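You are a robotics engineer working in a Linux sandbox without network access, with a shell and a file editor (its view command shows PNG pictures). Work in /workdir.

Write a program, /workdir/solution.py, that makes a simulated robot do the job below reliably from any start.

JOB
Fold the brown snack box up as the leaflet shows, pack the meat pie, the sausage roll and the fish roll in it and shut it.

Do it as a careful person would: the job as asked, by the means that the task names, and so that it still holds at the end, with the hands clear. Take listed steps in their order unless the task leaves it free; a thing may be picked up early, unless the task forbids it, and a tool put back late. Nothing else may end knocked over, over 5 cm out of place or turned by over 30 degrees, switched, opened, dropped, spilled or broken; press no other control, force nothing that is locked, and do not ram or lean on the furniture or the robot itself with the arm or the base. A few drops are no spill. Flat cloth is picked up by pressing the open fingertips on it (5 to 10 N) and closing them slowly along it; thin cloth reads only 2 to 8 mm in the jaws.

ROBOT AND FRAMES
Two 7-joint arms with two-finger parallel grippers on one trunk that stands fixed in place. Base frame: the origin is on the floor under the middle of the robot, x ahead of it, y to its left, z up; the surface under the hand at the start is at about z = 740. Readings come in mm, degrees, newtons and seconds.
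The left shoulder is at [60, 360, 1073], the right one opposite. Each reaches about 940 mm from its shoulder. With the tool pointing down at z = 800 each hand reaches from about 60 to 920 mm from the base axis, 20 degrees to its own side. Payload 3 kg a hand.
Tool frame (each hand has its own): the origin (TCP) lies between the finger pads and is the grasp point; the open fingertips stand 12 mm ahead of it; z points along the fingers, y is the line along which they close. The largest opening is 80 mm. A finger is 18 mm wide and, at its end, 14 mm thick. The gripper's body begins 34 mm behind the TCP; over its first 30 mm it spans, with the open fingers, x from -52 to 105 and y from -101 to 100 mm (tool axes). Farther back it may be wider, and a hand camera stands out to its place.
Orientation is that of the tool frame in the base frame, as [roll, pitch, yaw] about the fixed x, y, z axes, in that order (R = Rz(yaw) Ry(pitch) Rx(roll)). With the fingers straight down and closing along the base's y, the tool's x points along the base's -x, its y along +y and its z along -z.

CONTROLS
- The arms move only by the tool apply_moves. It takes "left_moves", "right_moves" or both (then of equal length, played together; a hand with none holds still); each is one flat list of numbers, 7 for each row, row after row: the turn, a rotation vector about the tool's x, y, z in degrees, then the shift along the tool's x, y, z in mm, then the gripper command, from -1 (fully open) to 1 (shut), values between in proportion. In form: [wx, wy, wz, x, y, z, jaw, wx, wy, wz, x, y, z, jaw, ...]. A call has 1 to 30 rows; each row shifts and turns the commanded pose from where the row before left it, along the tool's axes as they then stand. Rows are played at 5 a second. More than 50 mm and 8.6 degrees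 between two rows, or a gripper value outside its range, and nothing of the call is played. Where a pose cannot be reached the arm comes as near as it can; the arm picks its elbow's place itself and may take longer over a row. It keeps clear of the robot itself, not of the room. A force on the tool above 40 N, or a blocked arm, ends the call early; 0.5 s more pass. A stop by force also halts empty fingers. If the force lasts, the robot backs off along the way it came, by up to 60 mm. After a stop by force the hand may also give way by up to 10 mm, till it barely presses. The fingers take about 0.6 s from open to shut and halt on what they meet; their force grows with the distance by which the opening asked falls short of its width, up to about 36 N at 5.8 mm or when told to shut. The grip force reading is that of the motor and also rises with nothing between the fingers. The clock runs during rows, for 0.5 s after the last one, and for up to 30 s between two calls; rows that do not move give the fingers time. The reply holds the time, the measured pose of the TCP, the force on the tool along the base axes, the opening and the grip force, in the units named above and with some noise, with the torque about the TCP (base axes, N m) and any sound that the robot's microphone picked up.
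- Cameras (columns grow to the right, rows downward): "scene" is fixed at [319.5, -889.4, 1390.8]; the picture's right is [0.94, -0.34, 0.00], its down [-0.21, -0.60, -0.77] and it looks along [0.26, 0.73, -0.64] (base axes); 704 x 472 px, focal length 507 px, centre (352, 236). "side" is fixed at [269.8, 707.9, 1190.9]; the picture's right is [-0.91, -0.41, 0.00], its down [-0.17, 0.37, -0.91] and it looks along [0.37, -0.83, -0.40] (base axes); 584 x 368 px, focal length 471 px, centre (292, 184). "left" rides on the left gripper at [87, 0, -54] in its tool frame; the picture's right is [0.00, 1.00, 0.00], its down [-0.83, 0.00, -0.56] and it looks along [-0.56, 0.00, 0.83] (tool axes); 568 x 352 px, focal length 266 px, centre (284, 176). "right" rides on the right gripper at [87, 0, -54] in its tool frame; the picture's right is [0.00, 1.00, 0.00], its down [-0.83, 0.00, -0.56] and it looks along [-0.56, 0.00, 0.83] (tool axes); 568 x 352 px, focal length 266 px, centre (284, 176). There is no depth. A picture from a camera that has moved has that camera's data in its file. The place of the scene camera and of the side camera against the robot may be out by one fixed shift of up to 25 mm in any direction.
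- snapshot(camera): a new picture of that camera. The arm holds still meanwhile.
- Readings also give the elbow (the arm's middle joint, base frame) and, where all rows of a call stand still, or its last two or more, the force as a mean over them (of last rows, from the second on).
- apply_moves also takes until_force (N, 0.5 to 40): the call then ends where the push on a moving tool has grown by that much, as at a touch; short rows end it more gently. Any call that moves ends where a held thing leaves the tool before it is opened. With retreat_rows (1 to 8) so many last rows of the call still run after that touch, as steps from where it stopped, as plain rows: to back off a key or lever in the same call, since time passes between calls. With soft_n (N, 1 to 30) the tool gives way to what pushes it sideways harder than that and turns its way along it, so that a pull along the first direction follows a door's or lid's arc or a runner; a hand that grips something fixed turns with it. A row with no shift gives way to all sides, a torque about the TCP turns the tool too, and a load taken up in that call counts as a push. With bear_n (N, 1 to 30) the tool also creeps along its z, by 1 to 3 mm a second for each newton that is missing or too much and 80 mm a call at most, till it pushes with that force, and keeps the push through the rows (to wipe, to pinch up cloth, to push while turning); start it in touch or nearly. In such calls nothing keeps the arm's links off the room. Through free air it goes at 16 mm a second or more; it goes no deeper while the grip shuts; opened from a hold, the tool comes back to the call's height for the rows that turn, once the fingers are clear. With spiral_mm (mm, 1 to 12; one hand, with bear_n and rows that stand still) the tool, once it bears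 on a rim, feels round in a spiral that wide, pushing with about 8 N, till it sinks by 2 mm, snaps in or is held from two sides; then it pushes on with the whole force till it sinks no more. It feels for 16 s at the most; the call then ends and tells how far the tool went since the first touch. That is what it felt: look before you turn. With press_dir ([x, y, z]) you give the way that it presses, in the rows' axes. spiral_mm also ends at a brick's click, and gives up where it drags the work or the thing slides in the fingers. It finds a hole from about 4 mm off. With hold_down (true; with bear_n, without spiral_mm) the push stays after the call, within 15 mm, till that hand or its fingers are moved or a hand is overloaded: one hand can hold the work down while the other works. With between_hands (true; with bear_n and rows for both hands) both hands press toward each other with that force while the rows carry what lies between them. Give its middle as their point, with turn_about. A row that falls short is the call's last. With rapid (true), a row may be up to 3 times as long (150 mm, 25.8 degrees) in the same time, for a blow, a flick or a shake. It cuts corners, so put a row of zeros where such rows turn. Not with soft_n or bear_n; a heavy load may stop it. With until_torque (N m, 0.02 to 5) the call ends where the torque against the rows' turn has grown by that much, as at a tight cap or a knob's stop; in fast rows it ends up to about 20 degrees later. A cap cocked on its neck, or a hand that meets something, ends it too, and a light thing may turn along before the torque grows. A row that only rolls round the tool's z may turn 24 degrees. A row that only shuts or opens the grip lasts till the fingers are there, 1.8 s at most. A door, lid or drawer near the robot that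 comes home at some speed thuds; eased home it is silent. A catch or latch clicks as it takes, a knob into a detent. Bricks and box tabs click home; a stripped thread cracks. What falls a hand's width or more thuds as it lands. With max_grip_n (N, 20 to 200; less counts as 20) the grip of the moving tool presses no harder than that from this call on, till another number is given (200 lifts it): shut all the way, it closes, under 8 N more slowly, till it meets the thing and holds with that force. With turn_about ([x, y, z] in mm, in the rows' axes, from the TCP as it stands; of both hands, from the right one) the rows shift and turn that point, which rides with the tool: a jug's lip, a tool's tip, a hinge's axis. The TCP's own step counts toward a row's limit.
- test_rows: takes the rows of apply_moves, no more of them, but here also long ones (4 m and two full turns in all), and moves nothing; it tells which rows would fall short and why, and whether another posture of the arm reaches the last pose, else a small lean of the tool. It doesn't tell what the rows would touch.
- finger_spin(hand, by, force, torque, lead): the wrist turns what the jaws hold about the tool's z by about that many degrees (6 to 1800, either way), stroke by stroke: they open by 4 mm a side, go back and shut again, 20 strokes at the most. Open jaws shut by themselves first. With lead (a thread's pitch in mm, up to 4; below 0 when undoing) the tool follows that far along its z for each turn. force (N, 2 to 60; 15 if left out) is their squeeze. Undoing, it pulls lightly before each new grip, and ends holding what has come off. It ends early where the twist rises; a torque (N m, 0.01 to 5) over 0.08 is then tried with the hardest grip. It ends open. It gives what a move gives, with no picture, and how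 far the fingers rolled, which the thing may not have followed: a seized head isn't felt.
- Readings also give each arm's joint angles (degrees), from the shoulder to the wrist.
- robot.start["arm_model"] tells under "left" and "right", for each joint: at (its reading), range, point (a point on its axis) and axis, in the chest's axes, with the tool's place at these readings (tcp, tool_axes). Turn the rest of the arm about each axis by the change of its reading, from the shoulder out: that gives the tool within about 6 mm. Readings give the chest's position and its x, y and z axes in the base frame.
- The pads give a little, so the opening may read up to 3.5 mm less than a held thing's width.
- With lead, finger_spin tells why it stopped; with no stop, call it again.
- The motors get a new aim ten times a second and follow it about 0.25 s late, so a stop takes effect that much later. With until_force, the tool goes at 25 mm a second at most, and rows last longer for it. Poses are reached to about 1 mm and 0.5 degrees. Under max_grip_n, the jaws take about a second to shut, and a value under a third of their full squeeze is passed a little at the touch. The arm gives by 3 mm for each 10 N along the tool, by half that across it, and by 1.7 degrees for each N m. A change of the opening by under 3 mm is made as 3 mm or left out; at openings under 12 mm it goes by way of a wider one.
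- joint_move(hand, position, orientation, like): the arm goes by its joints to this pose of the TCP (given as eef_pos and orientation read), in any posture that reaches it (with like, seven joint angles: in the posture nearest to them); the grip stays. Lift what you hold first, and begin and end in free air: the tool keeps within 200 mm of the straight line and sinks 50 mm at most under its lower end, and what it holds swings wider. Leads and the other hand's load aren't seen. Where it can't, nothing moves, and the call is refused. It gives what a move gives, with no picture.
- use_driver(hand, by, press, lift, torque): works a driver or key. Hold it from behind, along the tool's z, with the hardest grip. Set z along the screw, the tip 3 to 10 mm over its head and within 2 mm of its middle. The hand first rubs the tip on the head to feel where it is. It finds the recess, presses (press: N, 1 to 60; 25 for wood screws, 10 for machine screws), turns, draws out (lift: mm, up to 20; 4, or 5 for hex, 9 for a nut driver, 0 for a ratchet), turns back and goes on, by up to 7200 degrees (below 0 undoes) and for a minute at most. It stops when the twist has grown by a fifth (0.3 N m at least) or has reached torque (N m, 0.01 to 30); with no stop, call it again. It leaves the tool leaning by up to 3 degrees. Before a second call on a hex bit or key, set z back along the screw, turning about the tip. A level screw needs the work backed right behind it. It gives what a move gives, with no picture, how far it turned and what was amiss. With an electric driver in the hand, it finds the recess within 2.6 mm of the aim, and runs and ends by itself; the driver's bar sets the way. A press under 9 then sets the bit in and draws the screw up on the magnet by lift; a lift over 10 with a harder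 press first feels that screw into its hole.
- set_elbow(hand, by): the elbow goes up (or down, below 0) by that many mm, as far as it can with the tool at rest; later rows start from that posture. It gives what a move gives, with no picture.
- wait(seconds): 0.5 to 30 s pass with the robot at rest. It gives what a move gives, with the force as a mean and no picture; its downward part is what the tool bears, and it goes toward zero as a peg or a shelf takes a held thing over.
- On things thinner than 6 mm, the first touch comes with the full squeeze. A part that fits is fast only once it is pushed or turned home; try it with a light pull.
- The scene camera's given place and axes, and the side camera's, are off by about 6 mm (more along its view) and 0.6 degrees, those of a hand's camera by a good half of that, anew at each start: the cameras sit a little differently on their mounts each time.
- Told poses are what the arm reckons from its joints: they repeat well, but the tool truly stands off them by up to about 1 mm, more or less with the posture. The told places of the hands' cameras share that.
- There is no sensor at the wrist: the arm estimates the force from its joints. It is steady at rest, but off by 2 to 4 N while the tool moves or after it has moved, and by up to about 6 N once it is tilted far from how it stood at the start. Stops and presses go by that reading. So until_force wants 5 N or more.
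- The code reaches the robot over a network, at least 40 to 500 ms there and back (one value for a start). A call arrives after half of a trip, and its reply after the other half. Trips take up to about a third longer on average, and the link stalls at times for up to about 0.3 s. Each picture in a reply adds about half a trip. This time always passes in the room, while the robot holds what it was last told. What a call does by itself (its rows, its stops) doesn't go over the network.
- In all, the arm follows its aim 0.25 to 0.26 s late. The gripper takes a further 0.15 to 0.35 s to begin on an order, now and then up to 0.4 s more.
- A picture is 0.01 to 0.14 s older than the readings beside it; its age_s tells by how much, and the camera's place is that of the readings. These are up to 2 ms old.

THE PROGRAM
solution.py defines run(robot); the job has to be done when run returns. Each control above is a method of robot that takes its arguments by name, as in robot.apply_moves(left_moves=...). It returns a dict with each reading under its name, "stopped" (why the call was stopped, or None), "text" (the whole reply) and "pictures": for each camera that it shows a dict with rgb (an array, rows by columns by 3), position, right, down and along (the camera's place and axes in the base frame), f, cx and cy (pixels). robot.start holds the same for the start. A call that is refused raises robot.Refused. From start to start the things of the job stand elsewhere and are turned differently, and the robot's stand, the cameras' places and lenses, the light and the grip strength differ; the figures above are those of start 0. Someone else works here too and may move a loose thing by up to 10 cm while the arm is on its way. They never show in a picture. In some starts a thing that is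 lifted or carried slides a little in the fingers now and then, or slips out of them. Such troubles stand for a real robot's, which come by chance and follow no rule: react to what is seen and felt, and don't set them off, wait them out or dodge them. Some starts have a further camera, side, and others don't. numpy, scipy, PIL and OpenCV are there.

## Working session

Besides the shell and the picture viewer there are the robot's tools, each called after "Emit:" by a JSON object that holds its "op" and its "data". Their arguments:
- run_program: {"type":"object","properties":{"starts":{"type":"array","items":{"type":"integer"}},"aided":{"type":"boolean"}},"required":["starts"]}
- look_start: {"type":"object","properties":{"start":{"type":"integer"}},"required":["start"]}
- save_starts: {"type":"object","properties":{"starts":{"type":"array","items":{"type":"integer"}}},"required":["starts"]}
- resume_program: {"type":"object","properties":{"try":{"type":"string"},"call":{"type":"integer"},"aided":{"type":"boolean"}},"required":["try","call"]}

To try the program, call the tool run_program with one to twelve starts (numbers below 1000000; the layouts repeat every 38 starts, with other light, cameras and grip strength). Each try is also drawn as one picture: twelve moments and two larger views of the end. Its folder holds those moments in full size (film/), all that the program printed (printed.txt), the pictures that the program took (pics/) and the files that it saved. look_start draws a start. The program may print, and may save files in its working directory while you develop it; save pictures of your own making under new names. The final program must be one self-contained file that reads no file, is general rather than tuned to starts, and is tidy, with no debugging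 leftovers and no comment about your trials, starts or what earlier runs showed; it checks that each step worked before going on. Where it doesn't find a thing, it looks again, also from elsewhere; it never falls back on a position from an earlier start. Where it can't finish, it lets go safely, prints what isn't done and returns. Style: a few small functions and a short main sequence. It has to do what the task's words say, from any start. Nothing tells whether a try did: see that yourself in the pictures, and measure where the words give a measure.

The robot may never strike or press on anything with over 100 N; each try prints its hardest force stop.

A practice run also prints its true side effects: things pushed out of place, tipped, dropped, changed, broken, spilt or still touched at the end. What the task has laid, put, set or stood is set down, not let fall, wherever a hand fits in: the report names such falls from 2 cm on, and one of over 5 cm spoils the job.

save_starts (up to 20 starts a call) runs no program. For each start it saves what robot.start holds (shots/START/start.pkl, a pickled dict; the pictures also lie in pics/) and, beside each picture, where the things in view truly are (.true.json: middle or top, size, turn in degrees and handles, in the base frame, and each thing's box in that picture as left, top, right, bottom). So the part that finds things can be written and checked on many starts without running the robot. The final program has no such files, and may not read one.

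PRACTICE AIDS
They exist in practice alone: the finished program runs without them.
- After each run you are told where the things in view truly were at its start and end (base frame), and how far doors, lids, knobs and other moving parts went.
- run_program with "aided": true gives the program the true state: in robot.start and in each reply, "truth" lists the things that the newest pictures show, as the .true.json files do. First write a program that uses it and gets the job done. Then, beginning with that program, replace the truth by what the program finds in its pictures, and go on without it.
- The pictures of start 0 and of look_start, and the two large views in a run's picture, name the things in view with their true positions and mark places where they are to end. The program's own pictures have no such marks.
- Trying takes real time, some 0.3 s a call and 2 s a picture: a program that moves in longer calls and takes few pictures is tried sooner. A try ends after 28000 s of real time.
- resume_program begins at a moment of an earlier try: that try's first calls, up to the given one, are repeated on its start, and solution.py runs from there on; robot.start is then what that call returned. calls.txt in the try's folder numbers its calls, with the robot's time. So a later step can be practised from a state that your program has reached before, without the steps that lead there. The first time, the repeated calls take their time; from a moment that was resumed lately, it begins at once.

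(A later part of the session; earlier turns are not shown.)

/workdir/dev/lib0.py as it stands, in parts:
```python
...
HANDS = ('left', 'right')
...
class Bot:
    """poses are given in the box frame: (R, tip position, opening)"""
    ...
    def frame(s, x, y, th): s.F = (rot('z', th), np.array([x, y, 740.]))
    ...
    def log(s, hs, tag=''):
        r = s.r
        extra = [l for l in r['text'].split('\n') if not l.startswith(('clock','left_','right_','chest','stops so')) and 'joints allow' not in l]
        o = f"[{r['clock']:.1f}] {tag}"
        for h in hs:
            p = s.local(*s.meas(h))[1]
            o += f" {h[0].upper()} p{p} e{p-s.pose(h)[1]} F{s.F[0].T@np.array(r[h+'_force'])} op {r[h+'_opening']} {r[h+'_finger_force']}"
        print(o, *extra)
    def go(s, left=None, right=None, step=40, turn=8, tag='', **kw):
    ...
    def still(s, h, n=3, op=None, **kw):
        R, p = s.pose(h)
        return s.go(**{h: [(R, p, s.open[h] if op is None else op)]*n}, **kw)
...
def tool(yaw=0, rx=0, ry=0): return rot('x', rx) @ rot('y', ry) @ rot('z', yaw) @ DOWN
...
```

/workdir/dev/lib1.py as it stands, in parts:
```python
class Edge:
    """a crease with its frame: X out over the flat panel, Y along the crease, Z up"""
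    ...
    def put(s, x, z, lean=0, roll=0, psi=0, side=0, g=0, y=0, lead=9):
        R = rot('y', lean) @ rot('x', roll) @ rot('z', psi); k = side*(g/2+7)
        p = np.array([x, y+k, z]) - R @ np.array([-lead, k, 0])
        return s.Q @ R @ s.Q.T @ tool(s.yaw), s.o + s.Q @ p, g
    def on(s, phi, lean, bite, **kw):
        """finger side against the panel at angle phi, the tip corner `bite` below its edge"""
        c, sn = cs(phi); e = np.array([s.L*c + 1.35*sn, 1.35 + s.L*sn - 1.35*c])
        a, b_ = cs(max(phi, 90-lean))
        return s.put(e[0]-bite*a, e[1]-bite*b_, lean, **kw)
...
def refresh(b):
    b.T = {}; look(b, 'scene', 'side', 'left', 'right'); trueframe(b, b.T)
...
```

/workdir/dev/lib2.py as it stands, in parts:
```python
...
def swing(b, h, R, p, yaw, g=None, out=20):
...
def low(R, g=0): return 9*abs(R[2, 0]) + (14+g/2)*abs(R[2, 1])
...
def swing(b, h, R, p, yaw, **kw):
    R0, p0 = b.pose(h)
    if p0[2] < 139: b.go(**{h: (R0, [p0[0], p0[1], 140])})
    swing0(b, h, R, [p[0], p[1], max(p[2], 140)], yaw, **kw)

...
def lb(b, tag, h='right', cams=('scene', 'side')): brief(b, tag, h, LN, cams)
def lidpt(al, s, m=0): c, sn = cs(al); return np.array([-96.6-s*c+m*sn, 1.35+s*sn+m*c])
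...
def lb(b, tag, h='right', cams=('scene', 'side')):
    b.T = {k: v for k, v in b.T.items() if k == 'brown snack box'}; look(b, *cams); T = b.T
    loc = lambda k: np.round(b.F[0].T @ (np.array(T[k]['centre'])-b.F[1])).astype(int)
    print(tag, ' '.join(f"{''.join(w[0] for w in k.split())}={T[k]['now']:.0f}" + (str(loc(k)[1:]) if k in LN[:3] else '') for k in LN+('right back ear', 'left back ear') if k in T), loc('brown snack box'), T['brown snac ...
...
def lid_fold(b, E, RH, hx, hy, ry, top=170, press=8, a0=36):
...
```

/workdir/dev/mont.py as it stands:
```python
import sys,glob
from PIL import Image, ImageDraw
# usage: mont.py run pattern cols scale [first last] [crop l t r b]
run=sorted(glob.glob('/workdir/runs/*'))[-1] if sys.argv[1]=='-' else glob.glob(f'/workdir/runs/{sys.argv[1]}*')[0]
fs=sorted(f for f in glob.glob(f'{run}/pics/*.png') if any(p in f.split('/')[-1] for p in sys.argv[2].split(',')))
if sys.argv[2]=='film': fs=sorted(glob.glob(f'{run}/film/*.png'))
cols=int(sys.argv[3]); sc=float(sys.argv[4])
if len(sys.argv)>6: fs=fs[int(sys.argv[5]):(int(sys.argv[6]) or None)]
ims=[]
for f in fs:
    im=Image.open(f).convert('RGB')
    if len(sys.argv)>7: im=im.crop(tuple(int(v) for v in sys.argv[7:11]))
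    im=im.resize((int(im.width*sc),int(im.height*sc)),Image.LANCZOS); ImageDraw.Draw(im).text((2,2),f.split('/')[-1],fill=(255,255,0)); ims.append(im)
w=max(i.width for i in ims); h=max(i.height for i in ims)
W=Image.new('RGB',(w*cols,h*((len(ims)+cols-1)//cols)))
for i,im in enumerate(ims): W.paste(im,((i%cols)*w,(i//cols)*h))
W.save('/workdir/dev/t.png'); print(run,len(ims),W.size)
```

```bash
cd /workdir; python dev/mont.py 056 side,right 3 0.9 2 8; cat runs/056_start18/calls.txt | tail -24 | grep -v snapshot
```

```text
/workdir/runs/056_start18 6 (1575, 662)
300 472.5 s joint_move
301 477.6 s joint_move
302 480.9 s apply_moves
305 484.5 s apply_moves
306 489.0 s apply_moves
309 496.9 s apply_moves
310 499.1 s apply_moves
311 502.7 s apply_moves
315 507.5 s apply_moves
316 509.9 s apply_moves
```

View /workdir/dev/t.png

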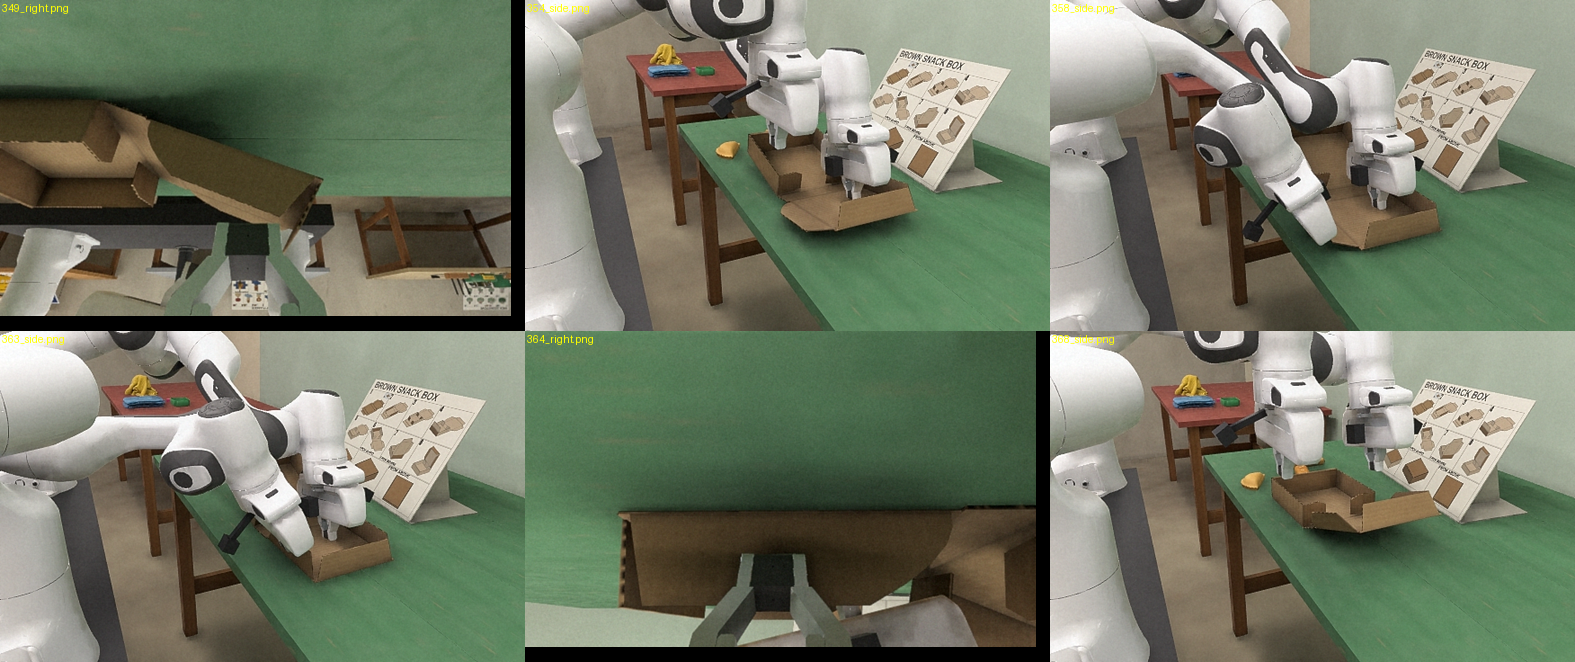

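```bash
cd /workdir; cat > dev/e23.py <<'E'
def run(robot):
    b = Bot(robot); refresh(b); b.frame(559, -10, 0); b.verbose = True
    lid_fold(b, Edge(-87.1, -250, 180, 0, 43), tool(180, rx=-8, ry=18), 25, -225, (-180, 0))
    refresh(b)
E
cat dev/lib0.py dev/lib1.py dev/lib2.py dev/e23.py > solution.py
```

```text
(no output)
```

Emit:
{"op": "resume_program", "data": {"try": "055_start18", "call": 295, "aided": true}}

```text
start 18: the program crashed; ended at 468 s after 5 calls; force stops 0; side effects: none; picture: runs/057_start18/film.png
truly, at the start (base frame, mm): brown snack box middle [546.0, -108.0, 741.0], turned 180.0 degrees; meat pie middle [449.0, 214.0, 753.0], turned 61.0 degrees; brown snack box inside top [546.0, -110.0, 743.0], turned 180.0 degrees; sausage roll middle [597.0, 192.0, 753.0], turned 77.0 degrees; fish roll middle [654.0, 291.0, 752.0], turned 3.0 degrees; brown snack box right side middle [428.0, -107.0, 741.0], turned to 0.0 degrees (shut 90.0, open 0.0); brown snack box front wall middle [547.0, 15.0, 741.0], turned to -0.0 degrees (shut 90.0, open 0.0); brown snack box right front ear middle [429.0, 15.0, 741.0], turned to -0.0 degrees (shut 90.0, open 0.0); brown snack box back wall middle [545.0, -231.0, 741.0], turned to -0.0 degrees (shut 90.0, open 0.0); brown snack box inner wall middle [547.0, 75.0, 741.0], turned to -0.0 degrees (shut 90.0, open 0.0); brown snack box wall top middle [547.0, 45.0, 741.0], turned to -0.0 degrees (shut 90.0, open 0.0); brown snack box left side middle [664.0, -109.0, 741.0], turned to 0.0 degrees (shut 90.0, open 0.0); brown snack box right back ear middle [427.0, -230.0, 741.0], turned to 0.0 degrees (shut 90.0, open 0.0); brown snack box left front ear middle [665.0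, 14.0, 741.0], turned to -0.0 degrees (shut 90.0, open 0.0); brown snack box left back ear middle [663.0, -231.0, 741.0], turned to 0.0 degrees (shut 90.0, open 0.0); brown snack box lid middle [544.0, -349.0, 741.0], turned to 0.0 degrees (shut 90.0, open 0.0)
truly, at the end (base frame, mm): brown snack box middle [559.0, -9.0, 741.0], turned -180.0 degrees; meat pie middle [449.0, 214.0, 753.0], turned 61.0 degrees; brown snack box inside top [559.0, -11.0, 743.0], turned -180.0 degrees; sausage roll middle [597.0, 192.0, 753.0], turned 77.0 degrees; fish roll middle [654.0, 291.0, 752.0], turned 3.0 degrees; brown snack box lid middle [559.0, -239.0, 797.0], turned to -2.1 degrees (shut 90.0, open 0.0); brown snack box left lid wing middle [645.0, -235.0, 817.0], turned to 93.3 degrees (shut 90.0, open 0.0); brown snack box lid flap middle [559.0, -313.0, 850.0], turned to 98.0 degrees (shut 90.0, open 0.0); brown snack box right lid wing middle [451.0, -243.0, 798.0], turned to 1.4 degrees (shut 90.0, open 0.0); brown snack box back wall middle [559.0, -130.0, 752.0], turned to 23.7 degrees (shut 90.0, open 0.0); brown snack box right back ear middle [497.0, -98.0, 768.0], turned to 98.4 degrees (shut 90.0, open 0.0); brown snack box left back ear middle [621.0, -99.0, 768.0], turned to 96.2 degrees (shut 90.0, open 0.0); brown snack box right side middle [468.0, -9.0, 768.0], turned to 90.1 degrees (shut 90.0, open 0.0); brown snack box left side middle [651.0, -9.0, 768.0], turned to 89.8 degrees (shut 90.0, open 0.0); leaflet middle [912.0, -32.0, 873.0], turned -97.0 degrees; brown snack box wall top middle [559.0, 85.0, 795.0], turned to 85.1 degrees (shut 90.0, open 0.0)
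truly, parts that move: brown snack box right side turns from 90 (shut) to 0 (open) degrees: 0 at the start, 0 to 90.1 on the way, 90.1 at the end; brown snack box front wall turns from 90 (shut) to 0 (open) degrees: -0 at the start, -0 to -0 on the way, -0 at the end; brown snack box right front ear turns from 90 (shut) to 0 (open) degrees: -0 at the start, -0 to -0 on the way, -0 at the end; brown snack box back wall turns from 90 (shut) to 0 (open) degrees: -0 at the start, -0 to 23.7 on the way, 23.7 at the end; brown snack box inner wall turns from 90 (shut) to 0 (open) degrees: -0 at the start, -0 to -0 on the way, -0 at the end; brown snack box wall top turns from 90 (shut) to 0 (open) degrees: -0 at the start, -0 to 85.1 on the way, 85.1 at the end; brown snack box left side turns from 90 (shut) to 0 (open) degrees: 0 at the start, 0 to 89.8 on the way, 89.8 at the end; brown snack box right back ear turns from 90 (shut) to 0 (open) degrees: 0 at the start, 0 to 98.4 on the way, 98.4 at the end
frame [558.7  -9.1] 0.1
Traceback (most recent call last):
  File "solution.py", line 517, in run
    lid_fold(b, Edge(-87.1, -250, 180, 0, 43), tool(180, rx=-8, ry=18), 25, -225, (-180, 0))
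    ~~~~~~~~^^^^^^^^^^^^^^^^^^^^^^^^^^^^^^^^^^^^^^^^^^^^^^^^^^^^^^^^^^^^^^^^^^^^^^^^^^^^^^^^
  File "solution.py", line 504, in lid_fold
    swing(b, 'left', RH, H(a0)[1]+[0, 0, 60], ry[0]); swing(b, 'right', tool(ry[1]), p+out+[0, 0, 170], ry[1])
    ~~~~~^^^^^^^^^^^^^^^^^^^^^^^^^^^^^^^^^^^^^^^^^^^
  File "solution.py", line 397, in swing
    swing0(b, h, R, [p[0], p[1], max(p[2], 140)], yaw, **kw)
    ~~~~~~^^^^^^^^^^^^^^^^^^^^^^^^^^^^^^^^^^^^^^^^^^^^^^^^^^
  File "solution.py", line 250, in swing
    b.r = b.robot.joint_move(hand=h, position=[float(v) for v in pw], orientation=[float(v) for v in Rot.from_matrix(Rw).as_euler('xyz', degrees=True)], like=[float(v) for v in like])
          ~~~~~~~~~~~~~~~~~~^^^^^^^^^^^^^^^^^^^^^^^^^^^^^^^^^^^^^^^^^^^^^^^^^^^^^^^^^^^^^^^^^^^^^^^^^^^^^^^^^^^^^^^^^^^^^^^^^^^^^^^^^^^^^^^^^^^^^^^^^^^^^^^^^^^^^^^^^^^^^^^^^^^^^^^^^^^
Refused: it found no way there; nothing moved
```

```bash
cd /workdir; cat >> dev/lib2.py <<'E'
def lid_fold(b, E, RH, hx, hy, ry, top=170, press=8, a0=36, o='left', h='right'):
    s = -96.6-hy; d = low(RH)
    def H(al): y, z = lidpt(al, s, 1.35); return RH, np.array([hx, y, z+d+1]), 0
    def P(a):
        R, p, g = E.on(a, 25, 10); p[2] = max(p[2], 6.2); return R, p, g
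    R, p, g = P(15); out = E.Q @ [25, 0, 0]
    swing(b, h, tool(ry[1]), p+out+[0, 0, 170], ry[1]); swing(b, o, RH, H(a0)[1]+[0, 0, 60], ry[0])
    b.go(**{o: [H(a) for a in np.linspace(a0, 9, 10)]})
    b.go(**{h: [(E.put(0, 0, 12)[0], p+out+[0, 0, 60], 0), (R, p+out+[0, 0, 15], 0), (R, p+out/2, 0), (R, p, 0)]})
    b.go(**{o: [H(a) for a in np.linspace(9, 1, 9)[1:]]+[(RH, [hx, hy, z+d], 0) for z in np.arange(5, 4.4-press, -0.8)]}); lb(b, 'pressed')
    b.go(**{h: [P(a) for a in list(range(15, 125, 5))+list(range(125, top, 3))+[top]]}, step=5)
    b.still(h, 15); b.log(HANDS); lb(b, 'swept', cams=('scene', 'side', h))
    b.go(**{h: [E.on(a, 25, 10) for a in range(top-8, 80, -8)]+[E.put(30, 80, 15), E.put(70, 160, 0)]}, step=25)
    b.go(**{o: [H(a) for a in (0, 2, 6, 12, 20, 28, a0)]+[(RH, H(a0)[1]+[0, 0, 70], 0)]}); lb(b, 'rest')
E
cat > dev/e23.py <<'E'
def run(robot):
    b = Bot(robot); refresh(b); b.frame(559, -10, 0)
    b.go(left=(tool(0), [-140, -200, 170], 0))
    lid_fold(b, Edge(-87.1, -250, 180, 0, 43), tool(180, rx=8, ry=15), 25, -235, (180, 0), o='right', h='left')
    refresh(b)
E
cat dev/lib0.py dev/lib1.py dev/lib2.py dev/e23.py > solution.py
```

```text
(no output)
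```

Emit:
{"op": "resume_program", "data": {"try": "055_start18", "call": 295, "aided": true}}

```text
start 18: the program crashed; ended at 470 s after 7 calls; force stops 0; side effects: none; picture: runs/058_start18/film.png
truly, at the start (base frame, mm): brown snack box middle [546.0, -108.0, 741.0], turned 180.0 degrees; meat pie middle [449.0, 214.0, 753.0], turned 61.0 degrees; brown snack box inside top [546.0, -110.0, 743.0], turned 180.0 degrees; sausage roll middle [597.0, 192.0, 753.0], turned 77.0 degrees; fish roll middle [654.0, 291.0, 752.0], turned 3.0 degrees; brown snack box right side middle [428.0, -107.0, 741.0], turned to 0.0 degrees (shut 90.0, open 0.0); brown snack box front wall middle [547.0, 15.0, 741.0], turned to -0.0 degrees (shut 90.0, open 0.0); brown snack box right front ear middle [429.0, 15.0, 741.0], turned to -0.0 degrees (shut 90.0, open 0.0); brown snack box back wall middle [545.0, -231.0, 741.0], turned to -0.0 degrees (shut 90.0, open 0.0); brown snack box inner wall middle [547.0, 75.0, 741.0], turned to -0.0 degrees (shut 90.0, open 0.0); brown snack box wall top middle [547.0, 45.0, 741.0], turned to -0.0 degrees (shut 90.0, open 0.0); brown snack box left side middle [664.0, -109.0, 741.0], turned to 0.0 degrees (shut 90.0, open 0.0); brown snack box right back ear middle [427.0, -230.0, 741.0], turned to 0.0 degrees (shut 90.0, open 0.0); brown snack box left front ear middle [665.0, 14.0, 741.0], turned to -0.0 degrees (shut 90.0, open 0.0); brown snack box left back ear middle [663.0, -231.0, 741.0], turned to 0.0 degrees (shut 90.0, open 0.0); brown snack box lid middle [544.0, -349.0, 741.0], turned to 0.0 degrees (shut 90.0, open 0.0)
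truly, at the end (base frame, mm): brown snack box middle [559.0, -9.0, 741.0], turned -180.0 degrees; meat pie middle [449.0, 214.0, 753.0], turned 61.0 degrees; brown snack box inside top [559.0, -11.0, 743.0], turned -180.0 degrees; sausage roll middle [597.0, 192.0, 753.0], turned 77.0 degrees; fish roll middle [654.0, 291.0, 752.0], turned 3.0 degrees; brown snack box left lid wing middle [645.0, -235.0, 817.0], turned to 93.3 degrees (shut 90.0, open 0.0); brown snack box right lid wing middle [451.0, -243.0, 798.0], turned to 1.4 degrees (shut 90.0, open 0.0); brown snack box lid flap middle [559.0, -313.0, 850.0], turned to 98.0 degrees (shut 90.0, open 0.0); brown snack box lid middle [559.0, -239.0, 797.0], turned to -2.1 degrees (shut 90.0, open 0.0); brown snack box left back ear middle [621.0, -99.0, 768.0], turned to 96.2 degrees (shut 90.0, open 0.0); brown snack box right back ear middle [497.0, -98.0, 768.0], turned to 98.4 degrees (shut 90.0, open 0.0); brown snack box back wall middle [559.0, -130.0, 752.0], turned to 23.7 degrees (shut 90.0, open 0.0); brown snack box left side middle [651.0, -9.0, 768.0], turned to 89.8 degrees (shut 90.0, open 0.0); leaflet middle [912.0, -32.0, 873.0], turned -97.0 degrees; brown snack box right side middle [468.0, -9.0, 768.0], turned to 90.1 degrees (shut 90.0, open 0.0); brown snack box wall top middle [559.0, 85.0, 795.0], turned to 85.1 degrees (shut 90.0, open 0.0)
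truly, parts that move: brown snack box right side turns from 90 (shut) to 0 (open) degrees: 0 at the start, 0 to 90.1 on the way, 90.1 at the end; brown snack box front wall turns from 90 (shut) to 0 (open) degrees: -0 at the start, -0 to -0 on the way, -0 at the end; brown snack box right front ear turns from 90 (shut) to 0 (open) degrees: -0 at the start, -0 to -0 on the way, -0 at the end; brown snack box back wall turns from 90 (shut) to 0 (open) degrees: -0 at the start, -0 to 23.7 on the way, 23.7 at the end; brown snack box inner wall turns from 90 (shut) to 0 (open) degrees: -0 at the start, -0 to -0 on the way, -0 at the end; brown snack box wall top turns from 90 (shut) to 0 (open) degrees: -0 at the start, -0 to 85.1 on the way, 85.1 at the end; brown snack box left side turns from 90 (shut) to 0 (open) degrees: 0 at the start, 0 to 89.8 on the way, 89.8 at the end; brown snack box right back ear turns from 90 (shut) to 0 (open) degrees: 0 at the start, 0 to 98.4 on the way, 98.4 at the end
frame [558.7  -9.1] 0.1
swing left 1.1s [67.5 36.6 -7.8 87.2  5.5 56.5 58.3] [167.9, 130.1, 1278.1] [-0.2  0.2  0. ] clock: 470.1
Traceback (most recent call last):
  File "solution.py", line 532, in run
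    lid_fold(b, Edge(-87.1, -250, 180, 0, 43), tool(180, rx=8, ry=15), 25, -235, (180, 0), o='right', h='left')
    ~~~~~~~~^^^^^^^^^^^^^^^^^^^^^^^^^^^^^^^^^^^^^^^^^^^^^^^^^^^^^^^^^^^^^^^^^^^^^^^^^^^^^^^^^^^^^^^^^^^^^^^^^^^
  File "solution.py", line 521, in lid_fold
    swing(b, h, tool(ry[1]), p+out+[0, 0, 170], ry[1]); swing(b, o, RH, H(a0)[1]+[0, 0, 60], ry[0])
                                                        ~~~~~^^^^^^^^^^^^^^^^^^^^^^^^^^^^^^^^^^^^^^
  File "solution.py", line 397, in swing
    swing0(b, h, R, [p[0], p[1], max(p[2], 140)], yaw, **kw)
    ~~~~~~^^^^^^^^^^^^^^^^^^^^^^^^^^^^^^^^^^^^^^^^^^^^^^^^^^
  File "solution.py", line 250, in swing
    b.r = b.robot.joint_move(hand=h, position=[float(v) for v in pw], orientation=[float(v) for v in Rot.from_matrix(Rw).as_euler('xyz', degrees=True)], like=[float(v) for v in like])
          ~~~~~~~~~~~~~~~~~~^^^^^^^^^^^^^^^^^^^^^^^^^^^^^^^^^^^^^^^^^^^^^^^^^^^^^^^^^^^^^^^^^^^^^^^^^^^^^^^^^^^^^^^^^^^^^^^^^^^^^^^^^^^^^^^^^^^^^^^^^^^^^^^^^^^^^^^^^^^^^^^^^^^^^^^^^^^
Refused: it found no way there; nothing moved
```

```bash
cd /workdir; ls; ls dev; wc -l dev/*.py; cat dev/lib0.py dev/lib1.py
```

```text
dev
pics
runs
shots
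solution.py
start0
e1.py
e10.py
e11.py
e12.py
e13.py
e14.py
e15.py
e16.py
e17.py
e18.py
e19.py
e2.py
e20.py
e21.py
e22.py
e23.py
e3.py
e4.py
e5.py
e6.py
e7.py
e8.py
e9.py
edge.py
handprof.py
l002.png
l004.png
l007.png
l009.png
l011.png
l014.png
l016.png
l018.png
l021.png
lay.py
lib0.py
lib1.py
lib2.py
m_a.png
m_b.png
m_c.png
mont.py
o014.png
o016.png
o018.png
o021.png
ortho.py
summ.py
t.png
t2.png
   31 dev/e1.py
   23 dev/e10.py
    9 dev/e11.py
   29 dev/e12.py
    7 dev/e13.py
   26 dev/e14.py
   22 dev/e15.py
    3 dev/e16.py
   33 dev/e17.py
   12 dev/e18.py
   13 dev/e19.py
   26 dev/e2.py
   11 dev/e20.py
    5 dev/e21.py
   12 dev/e22.py
    5 dev/e23.py
   26 dev/e3.py
   26 dev/e4.py
   26 dev/e5.py
   22 dev/e6.py
   11 dev/e7.py
   24 dev/e8.py
   14 dev/e9.py
   12 dev/edge.py
   15 dev/handprof.py
   26 dev/lay.py
  129 dev/lib0.py
   62 dev/lib1.py
  337 dev/lib2.py
   17 dev/mont.py
   25 dev/ortho.py
   13 dev/summ.py
 1052 total
import numpy as np, pickle, time
from scipy.spatial.transform import Rotation as Rot
np.set_printoptions(precision=1, suppress=True, linewidth=170)
DOWN = np.diag([-1., 1, -1])
CAM = np.array([87., 0, -54])
HANDS = ('left', 'right')
def rot(axis, deg):
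    a = np.eye(3)['xyz'.index(axis)] if isinstance(axis, str) else np.array(axis, float)/np.linalg.norm(axis)
    return Rot.from_rotvec(a*np.radians(deg)).as_matrix()
def jaw(mm): return float(np.clip(1-mm/40, -1, 1))
def cs(d): return np.cos(np.radians(d)), np.sin(np.radians(d))
class Bot:
    """poses are given in the box frame: (R, tip position, opening)"""
    def __init__(s, robot):
        s.robot = robot; s.r = robot.start
        s.open = {h: (0 if s.r[h+'_opening']<6 else round(s.r[h+'_opening'])) for h in HANDS}
        s.cmd = {h: s.meas(h) for h in HANDS}
        s.F = (np.eye(3), np.zeros(3)); s.T = {}; s.verbose = False; s.strict = True
    def frame(s, x, y, th): s.F = (rot('z', th), np.array([x, y, 740.]))
    def meas(s, h):
        return Rot.from_euler('xyz', s.r[h+'_orientation'], degrees=True).as_matrix(), np.array(s.r[h+'_eef_pos'], float)
    def local(s, R, p): return s.F[0].T @ R, s.F[0].T @ (p + 12*R[:,2] - s.F[1])
    def pose(s, h): return s.local(*s.cmd[h])
    def world(s, R, p):
        R = s.F[0] @ R
        return R, s.F[0] @ np.array(p, float) + s.F[1] - 12*R[:,2]
    def plan(s, ways, step, turn):
        cur = dict(s.cmd); op = dict(s.open); out = []
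        for i in range(max(len(w) for w in ways.values())):
            seg = {}; n = 1
            for h, way in ways.items():
                w_ = way[min(i, len(way)-1)]
                R1, p1 = s.world(w_[0], w_[1]); R0, p0 = cur[h]
                w = Rot.from_matrix(R0.T @ R1).as_rotvec()
                n = int(max(n, np.ceil(np.linalg.norm(p1-p0)/step-1e-6), np.ceil(np.degrees(np.linalg.norm(w))/turn-1e-6)))
                seg[h] = (R0, p0, w, p1, w_[2] if len(w_) > 2 else op[h]); cur[h] = (R1, p1); op[h] = seg[h][4]
            for k in range(1, n+1):
                out.append({h: (R0 @ Rot.from_rotvec(w*k/n).as_matrix(), p0+(p1-p0)*k/n, o) for h, (R0, p0, w, p1, o) in seg.items()})
        return out
    def rows(s, chunk):
        args = {}
        for h in chunk[0]:
            R0, p0 = s.cmd[h]; rows = []
            for c in chunk:
                R, p, o = c[h]
                rows += list(Rot.from_matrix(R0.T @ R).as_rotvec(degrees=True)) + list(R0.T @ (p-p0)) + [jaw(o)]
                R0, p0 = R, p
            args[h+'_moves'] = [float(v) for v in rows]
        return args
    def log(s, hs, tag=''):
        r = s.r
        extra = [l for l in r['text'].split('\n') if not l.startswith(('clock','left_','right_','chest','stops so')) and 'joints allow' not in l]
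        o = f"[{r['clock']:.1f}] {tag}"
        for h in hs:
            p = s.local(*s.meas(h))[1]
            o += f" {h[0].upper()} p{p} e{p-s.pose(h)[1]} F{s.F[0].T@np.array(r[h+'_force'])} op {r[h+'_opening']} {r[h+'_finger_force']}"
        print(o, *extra)
    def go(s, left=None, right=None, step=40, turn=8, tag='', **kw):
        ways = {h: ([w] if isinstance(w, tuple) else w) for h, w in (('left', left), ('right', right)) if w is not None}
        plan = s.plan(ways, step, turn)
        for i in range(0, len(plan), 30):
            chunk = plan[i:i+30]
            s.r = s.robot.apply_moves(**s.rows(chunk), **kw)
            t = s.r['text']; bad = False
            for h in ways:
                s.cmd[h] = chunk[-1][h][:2]; s.open[h] = chunk[-1][h][2]
            if s.r['stopped'] or 'hand out of reach' in t or 'bear_n' in kw or 'soft_n' in kw or 'now the measured' in t:
                s.cmd = {h: s.meas(h) for h in HANDS}; bad = True
            if bad: break
        if bad or s.verbose or 'heard' in t or 'click' in t: s.log(ways, tag)
        if bad and s.strict: raise SystemExit
        return s.r
    def test(s, left=None, right=None):
        ways = {h: ([w] if isinstance(w, tuple) else w) for h, w in (('left', left), ('right', right)) if w is not None}
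        r = s.robot.test_rows(**s.rows(s.plan(ways, 1e4, 1e4)))
        print('TEST', r['text'])
    def still(s, h, n=3, op=None, **kw):
        R, p = s.pose(h)
        return s.go(**{h: [(R, p, s.open[h] if op is None else op)]*n}, **kw)
    def truth(s, *cams):
        T = {}
        for c in cams or ('scene',):
            for t in s.robot.snapshot(camera=c).get('truth', []): T[t['name'].replace('brown snack box ', '')] = t
        s.T.update(T)
        print('    T', {''.join(w[0] for w in k.split()): t['now'] for k, t in T.items() if 'now' in t and abs(t['now']) > 0.6}, [T['brown snack box'][k] for k in ('centre','yaw','tilt')] if 'brown snack box' in T else None)
        return T
    def reframe(s):
        T = s.T; c = np.array(T['brown snack box']['centre'][:2]); s.frame(c[0], c[1], T['brown snack box']['yaw']-180)
def tool(yaw=0, rx=0, ry=0): return rot('x', rx) @ rot('y', ry) @ rot('z', yaw) @ DOWN
def trueframe(b, T=None):
    T = T or {t['name'].replace('brown snack box ', ''): t for t in b.robot.start['truth']}
    c = np.array(T['brown snack box']['centre'][:2], float)
    ref = {'lid': (0,-241.3), 'back wall': (0,-123.3), 'front wall': (0,123.4), 'right side': (-118.1,0), 'left side': (118.1,0), 'lid flap': (0,-354.6), 'inner wall': (0,182.6)}
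    piv = {'back wall': (0,-96.5), 'front wall': (0,96.5), 'right side': (-91.5,0), 'left side': (91.5,0)}
    A = [(0,0)]; B = [c]
    for k, v in piv.items():
        if k in T: A.append(v); B.append(T[k]['pivot'][:2])
    if 'lid' in T and abs(T['lid']['now'])<3 and abs(T.get('back wall',{'now':0})['now'])<3: A.append(ref['lid']); B.append(T['lid']['centre'][:2])
    A = np.array(A, float); B = np.array(B, float); a = A-A.mean(0); bb = B-B.mean(0)
    th = np.degrees(np.arctan2((a[:,0]*bb[:,1]-a[:,1]*bb[:,0]).sum(), (a*bb).sum())) if len(A) > 2 else (T['brown snack box']['yaw'])%360-180
    o = B.mean(0) - rot('z', th)[:2,:2] @ A.mean(0)
    b.frame(o[0], o[1], th); print('frame', o, round(th,1))
class Crease:
    """frame on a crease: X points out over the flat panel, Z up"""
    def __init__(s, x, y, psi): s.o = np.array([x, y, 0.]); s.Q = rot('z', psi); s.psi = psi
    def at(s, yaw, lean, p, *g):
        # yaw in the box frame; lean>0 tips the tool's top outward
        return (s.Q @ rot('y', lean) @ s.Q.T @ tool(yaw), s.o + s.Q @ np.array(p, float), *g)
def pinch(b, h, C, yaw, L, t0, a, tmax=27, press=7):
    def P(tau, g, xin, z=2.7):
        c, s_ = cs(tau); k = g/2+10
        return C.at(yaw, -tau, [xin + k*c, 0, z + k*s_], g)
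    g0 = min(80, L + a - 10 + 7)
    b.go(**{h: P(t0, g0, -a, 20)})
    b.go(**{h: P(t0, g0, -a, 6)}, step=5)
    b.go(**{h: P(t0, g0, -a, 2.7-press)}, step=0.8)
    R, p = b.pose(h)
    g1 = L + a - 10 - 4
    b.go(**{h: [(R, p, g) for g in np.repeat(np.linspace(g0, g1, 4)[1:], 2)]})
    x1 = -a + (g0-g1)/2
    way = []
    for t in np.arange(3, tmax+1, 3):
        c, s_ = cs(t); d = a*(1-c) + L - np.sqrt(L*L-(a*s_)**2)
        g = g1 - 3*np.ceil(d/3-0.2)
        way.append(P(t, g, x1, 2.7-press))
    b.go(**{h: way}); b.truth(h)
    R, p = b.pose(h)
    b.go(**{h: [(R, p+[0,0,15])]}, step=3)
    b.go(**{h: P(0, g0, -a, 60)})
class Edge:
    """a crease with its frame: X out over the flat panel, Y along the crease, Z up"""
    def __init__(s, x, y, psi, yaw, L):
        s.o = np.array([x, y, 0.]); s.Q = rot('z', psi); s.yaw = yaw; s.L = L
    def put(s, x, z, lean=0, roll=0, psi=0, side=0, g=0, y=0, lead=9):
        R = rot('y', lean) @ rot('x', roll) @ rot('z', psi); k = side*(g/2+7)
        p = np.array([x, y+k, z]) - R @ np.array([-lead, k, 0])
        return s.Q @ R @ s.Q.T @ tool(s.yaw), s.o + s.Q @ p, g
    def on(s, phi, lean, bite, **kw):
        """finger side against the panel at angle phi, the tip corner `bite` below its edge"""
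        c, sn = cs(phi); e = np.array([s.L*c + 1.35*sn, 1.35 + s.L*sn - 1.35*c])
        a, b_ = cs(max(phi, 90-lean))
        return s.put(e[0]-bite*a, e[1]-bite*b_, lean, **kw)
def hold(b, h, R, x, y, press=9, g=0):
    b.go(**{h: [(R, [x, y, 70], g), (R, [x, y, 8], g)]})
    b.go(**{h: (R, [x, y, 4.5-press], g)}, step=0.8)
def walk(b, h, E, g=40, bite=3, show=True):
    L = E.L
    b.go(**{h: [E.put(L+6, 50, 0, -1, 4, 1, g), E.put(L+6, 4, 0, -1, 4, 1, g)]})
    b.go(**{h: [E.put(L+4, -1.5, 0, -1, 4, 1, g), E.put(L-bite, -1.5, 0, -1, 4, 1, g)]}, step=0.8)
    b.go(**{h: E.put(L-bite, 7, 0, 7, 4, 1, g)}, step=2)
    if show: b.truth(h)
    b.go(**{h: E.put(L-bite-0.5, 0.5, 0, 7, -4, -1, g)}, step=2, turn=3)
    if show: b.truth(h)
def look(b, *cams):
    for c in cams:
        for t in b.robot.snapshot(camera=c).get('truth', []):
            b.T[t['name'].replace('brown snack box ', '')] = t
def ang(b, name, cam):
    look(b, cam); return b.T[name]['now']
def show(b, tag, *cams):
    look(b, *cams); B = b.T['brown snack box']
    print(f"[{b.r['clock']:.0f}]", tag, ' '.join(f"{''.join(w[0] for w in k.split())}={t['now']:.0f}" for k, t in b.T.items() if 'now' in t and abs(t['now']) > 1), B['centre'], B['yaw'], B['tilt'])
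def refresh(b):
    b.T = {}; look(b, 'scene', 'side', 'left', 'right'); trueframe(b, b.T)
def pry(b, h, E, bite=7, top=45, lean=-3):
    L = E.L
    b.go(**{h: [E.put(L+4, 30, lean, lead=14), E.put(L+4, 3, lean, lead=14)]})
    b.go(**{h: E.put(L+4, -1.5, lean, lead=14)}, step=0.8)
    z = b.local(*b.meas(h))[1][2] - b.pose(h)[1][2] - 1.5
    b.go(**{h: [E.put(L+4, z-0.3, lean, lead=14), E.put(L-bite, z-0.3, lean, lead=14)]}, step=0.8)
    b.go(**{h: [E.put((L-bite)*cs(a)[0], z+(L-bite)*cs(a)[1], lean, lead=14) for a in np.arange(3, top+1, 3)]}, step=3)
    b.log([h]); show(b, 'pried', h)
    b.go(**{h: [E.put((L-2)*cs(a)[0], z+(L-2)*cs(a)[1], lean, lead=14) for a in np.arange(top-8, 20, -8)]+[E.put(L+12, 25, lean, lead=14), E.put(L+20, 60, lean, lead=14)]}, step=8)
def sweep(b, h, E, top):
    b.go(**{h: [E.put(E.L+15, 50, 25), E.put(E.L+12, 9, 25)]})
    b.go(**{h: [E.on(a, 25, 7 if a < 30 else 10) for a in list(range(15, top, 5))+[top]]}, step=5)
    b.log([h]); show(b, 'swept', h)
    b.go(**{h: [E.on(a, 25, 10) for a in range(top-8, top-50, -8)]+[E.put(30, 90, 25)]}, step=12)
    show(b, 'rest', h)
def lift(b, h, dz=70):
    R, p = b.pose(h); b.go(**{h: [(R, p+[0, 0, 10]), (R, p+[0, 0, dz])]}, step=20)
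def ear(b, h, sx, sy, yaw, top=118):
    """vertical hinge at (91.5 sx, 93.2 sy)"""
    def P(a, r=42, z=22, off=14):
        c, s_ = cs(a); d = np.array([-sx*s_, sy*c]); n = np.array([sx*c, sy*s_])
        p = np.array([91.5*sx, 93.2*sy]) + r*d + off*n
        return (tool(yaw), [p[0], p[1], z], 0)
    b.go(**{h: [P(0, z=90, off=30), P(0, off=30)]})
    b.go(**{h: [P(a) for a in list(range(0, top, 8))+[top]]}, step=8)
    show(b, 'ear', h)
    b.go(**{h: [P(a) for a in range(top-12, top-50, -12)]+[P(top-50, z=90)]}, step=20)
```

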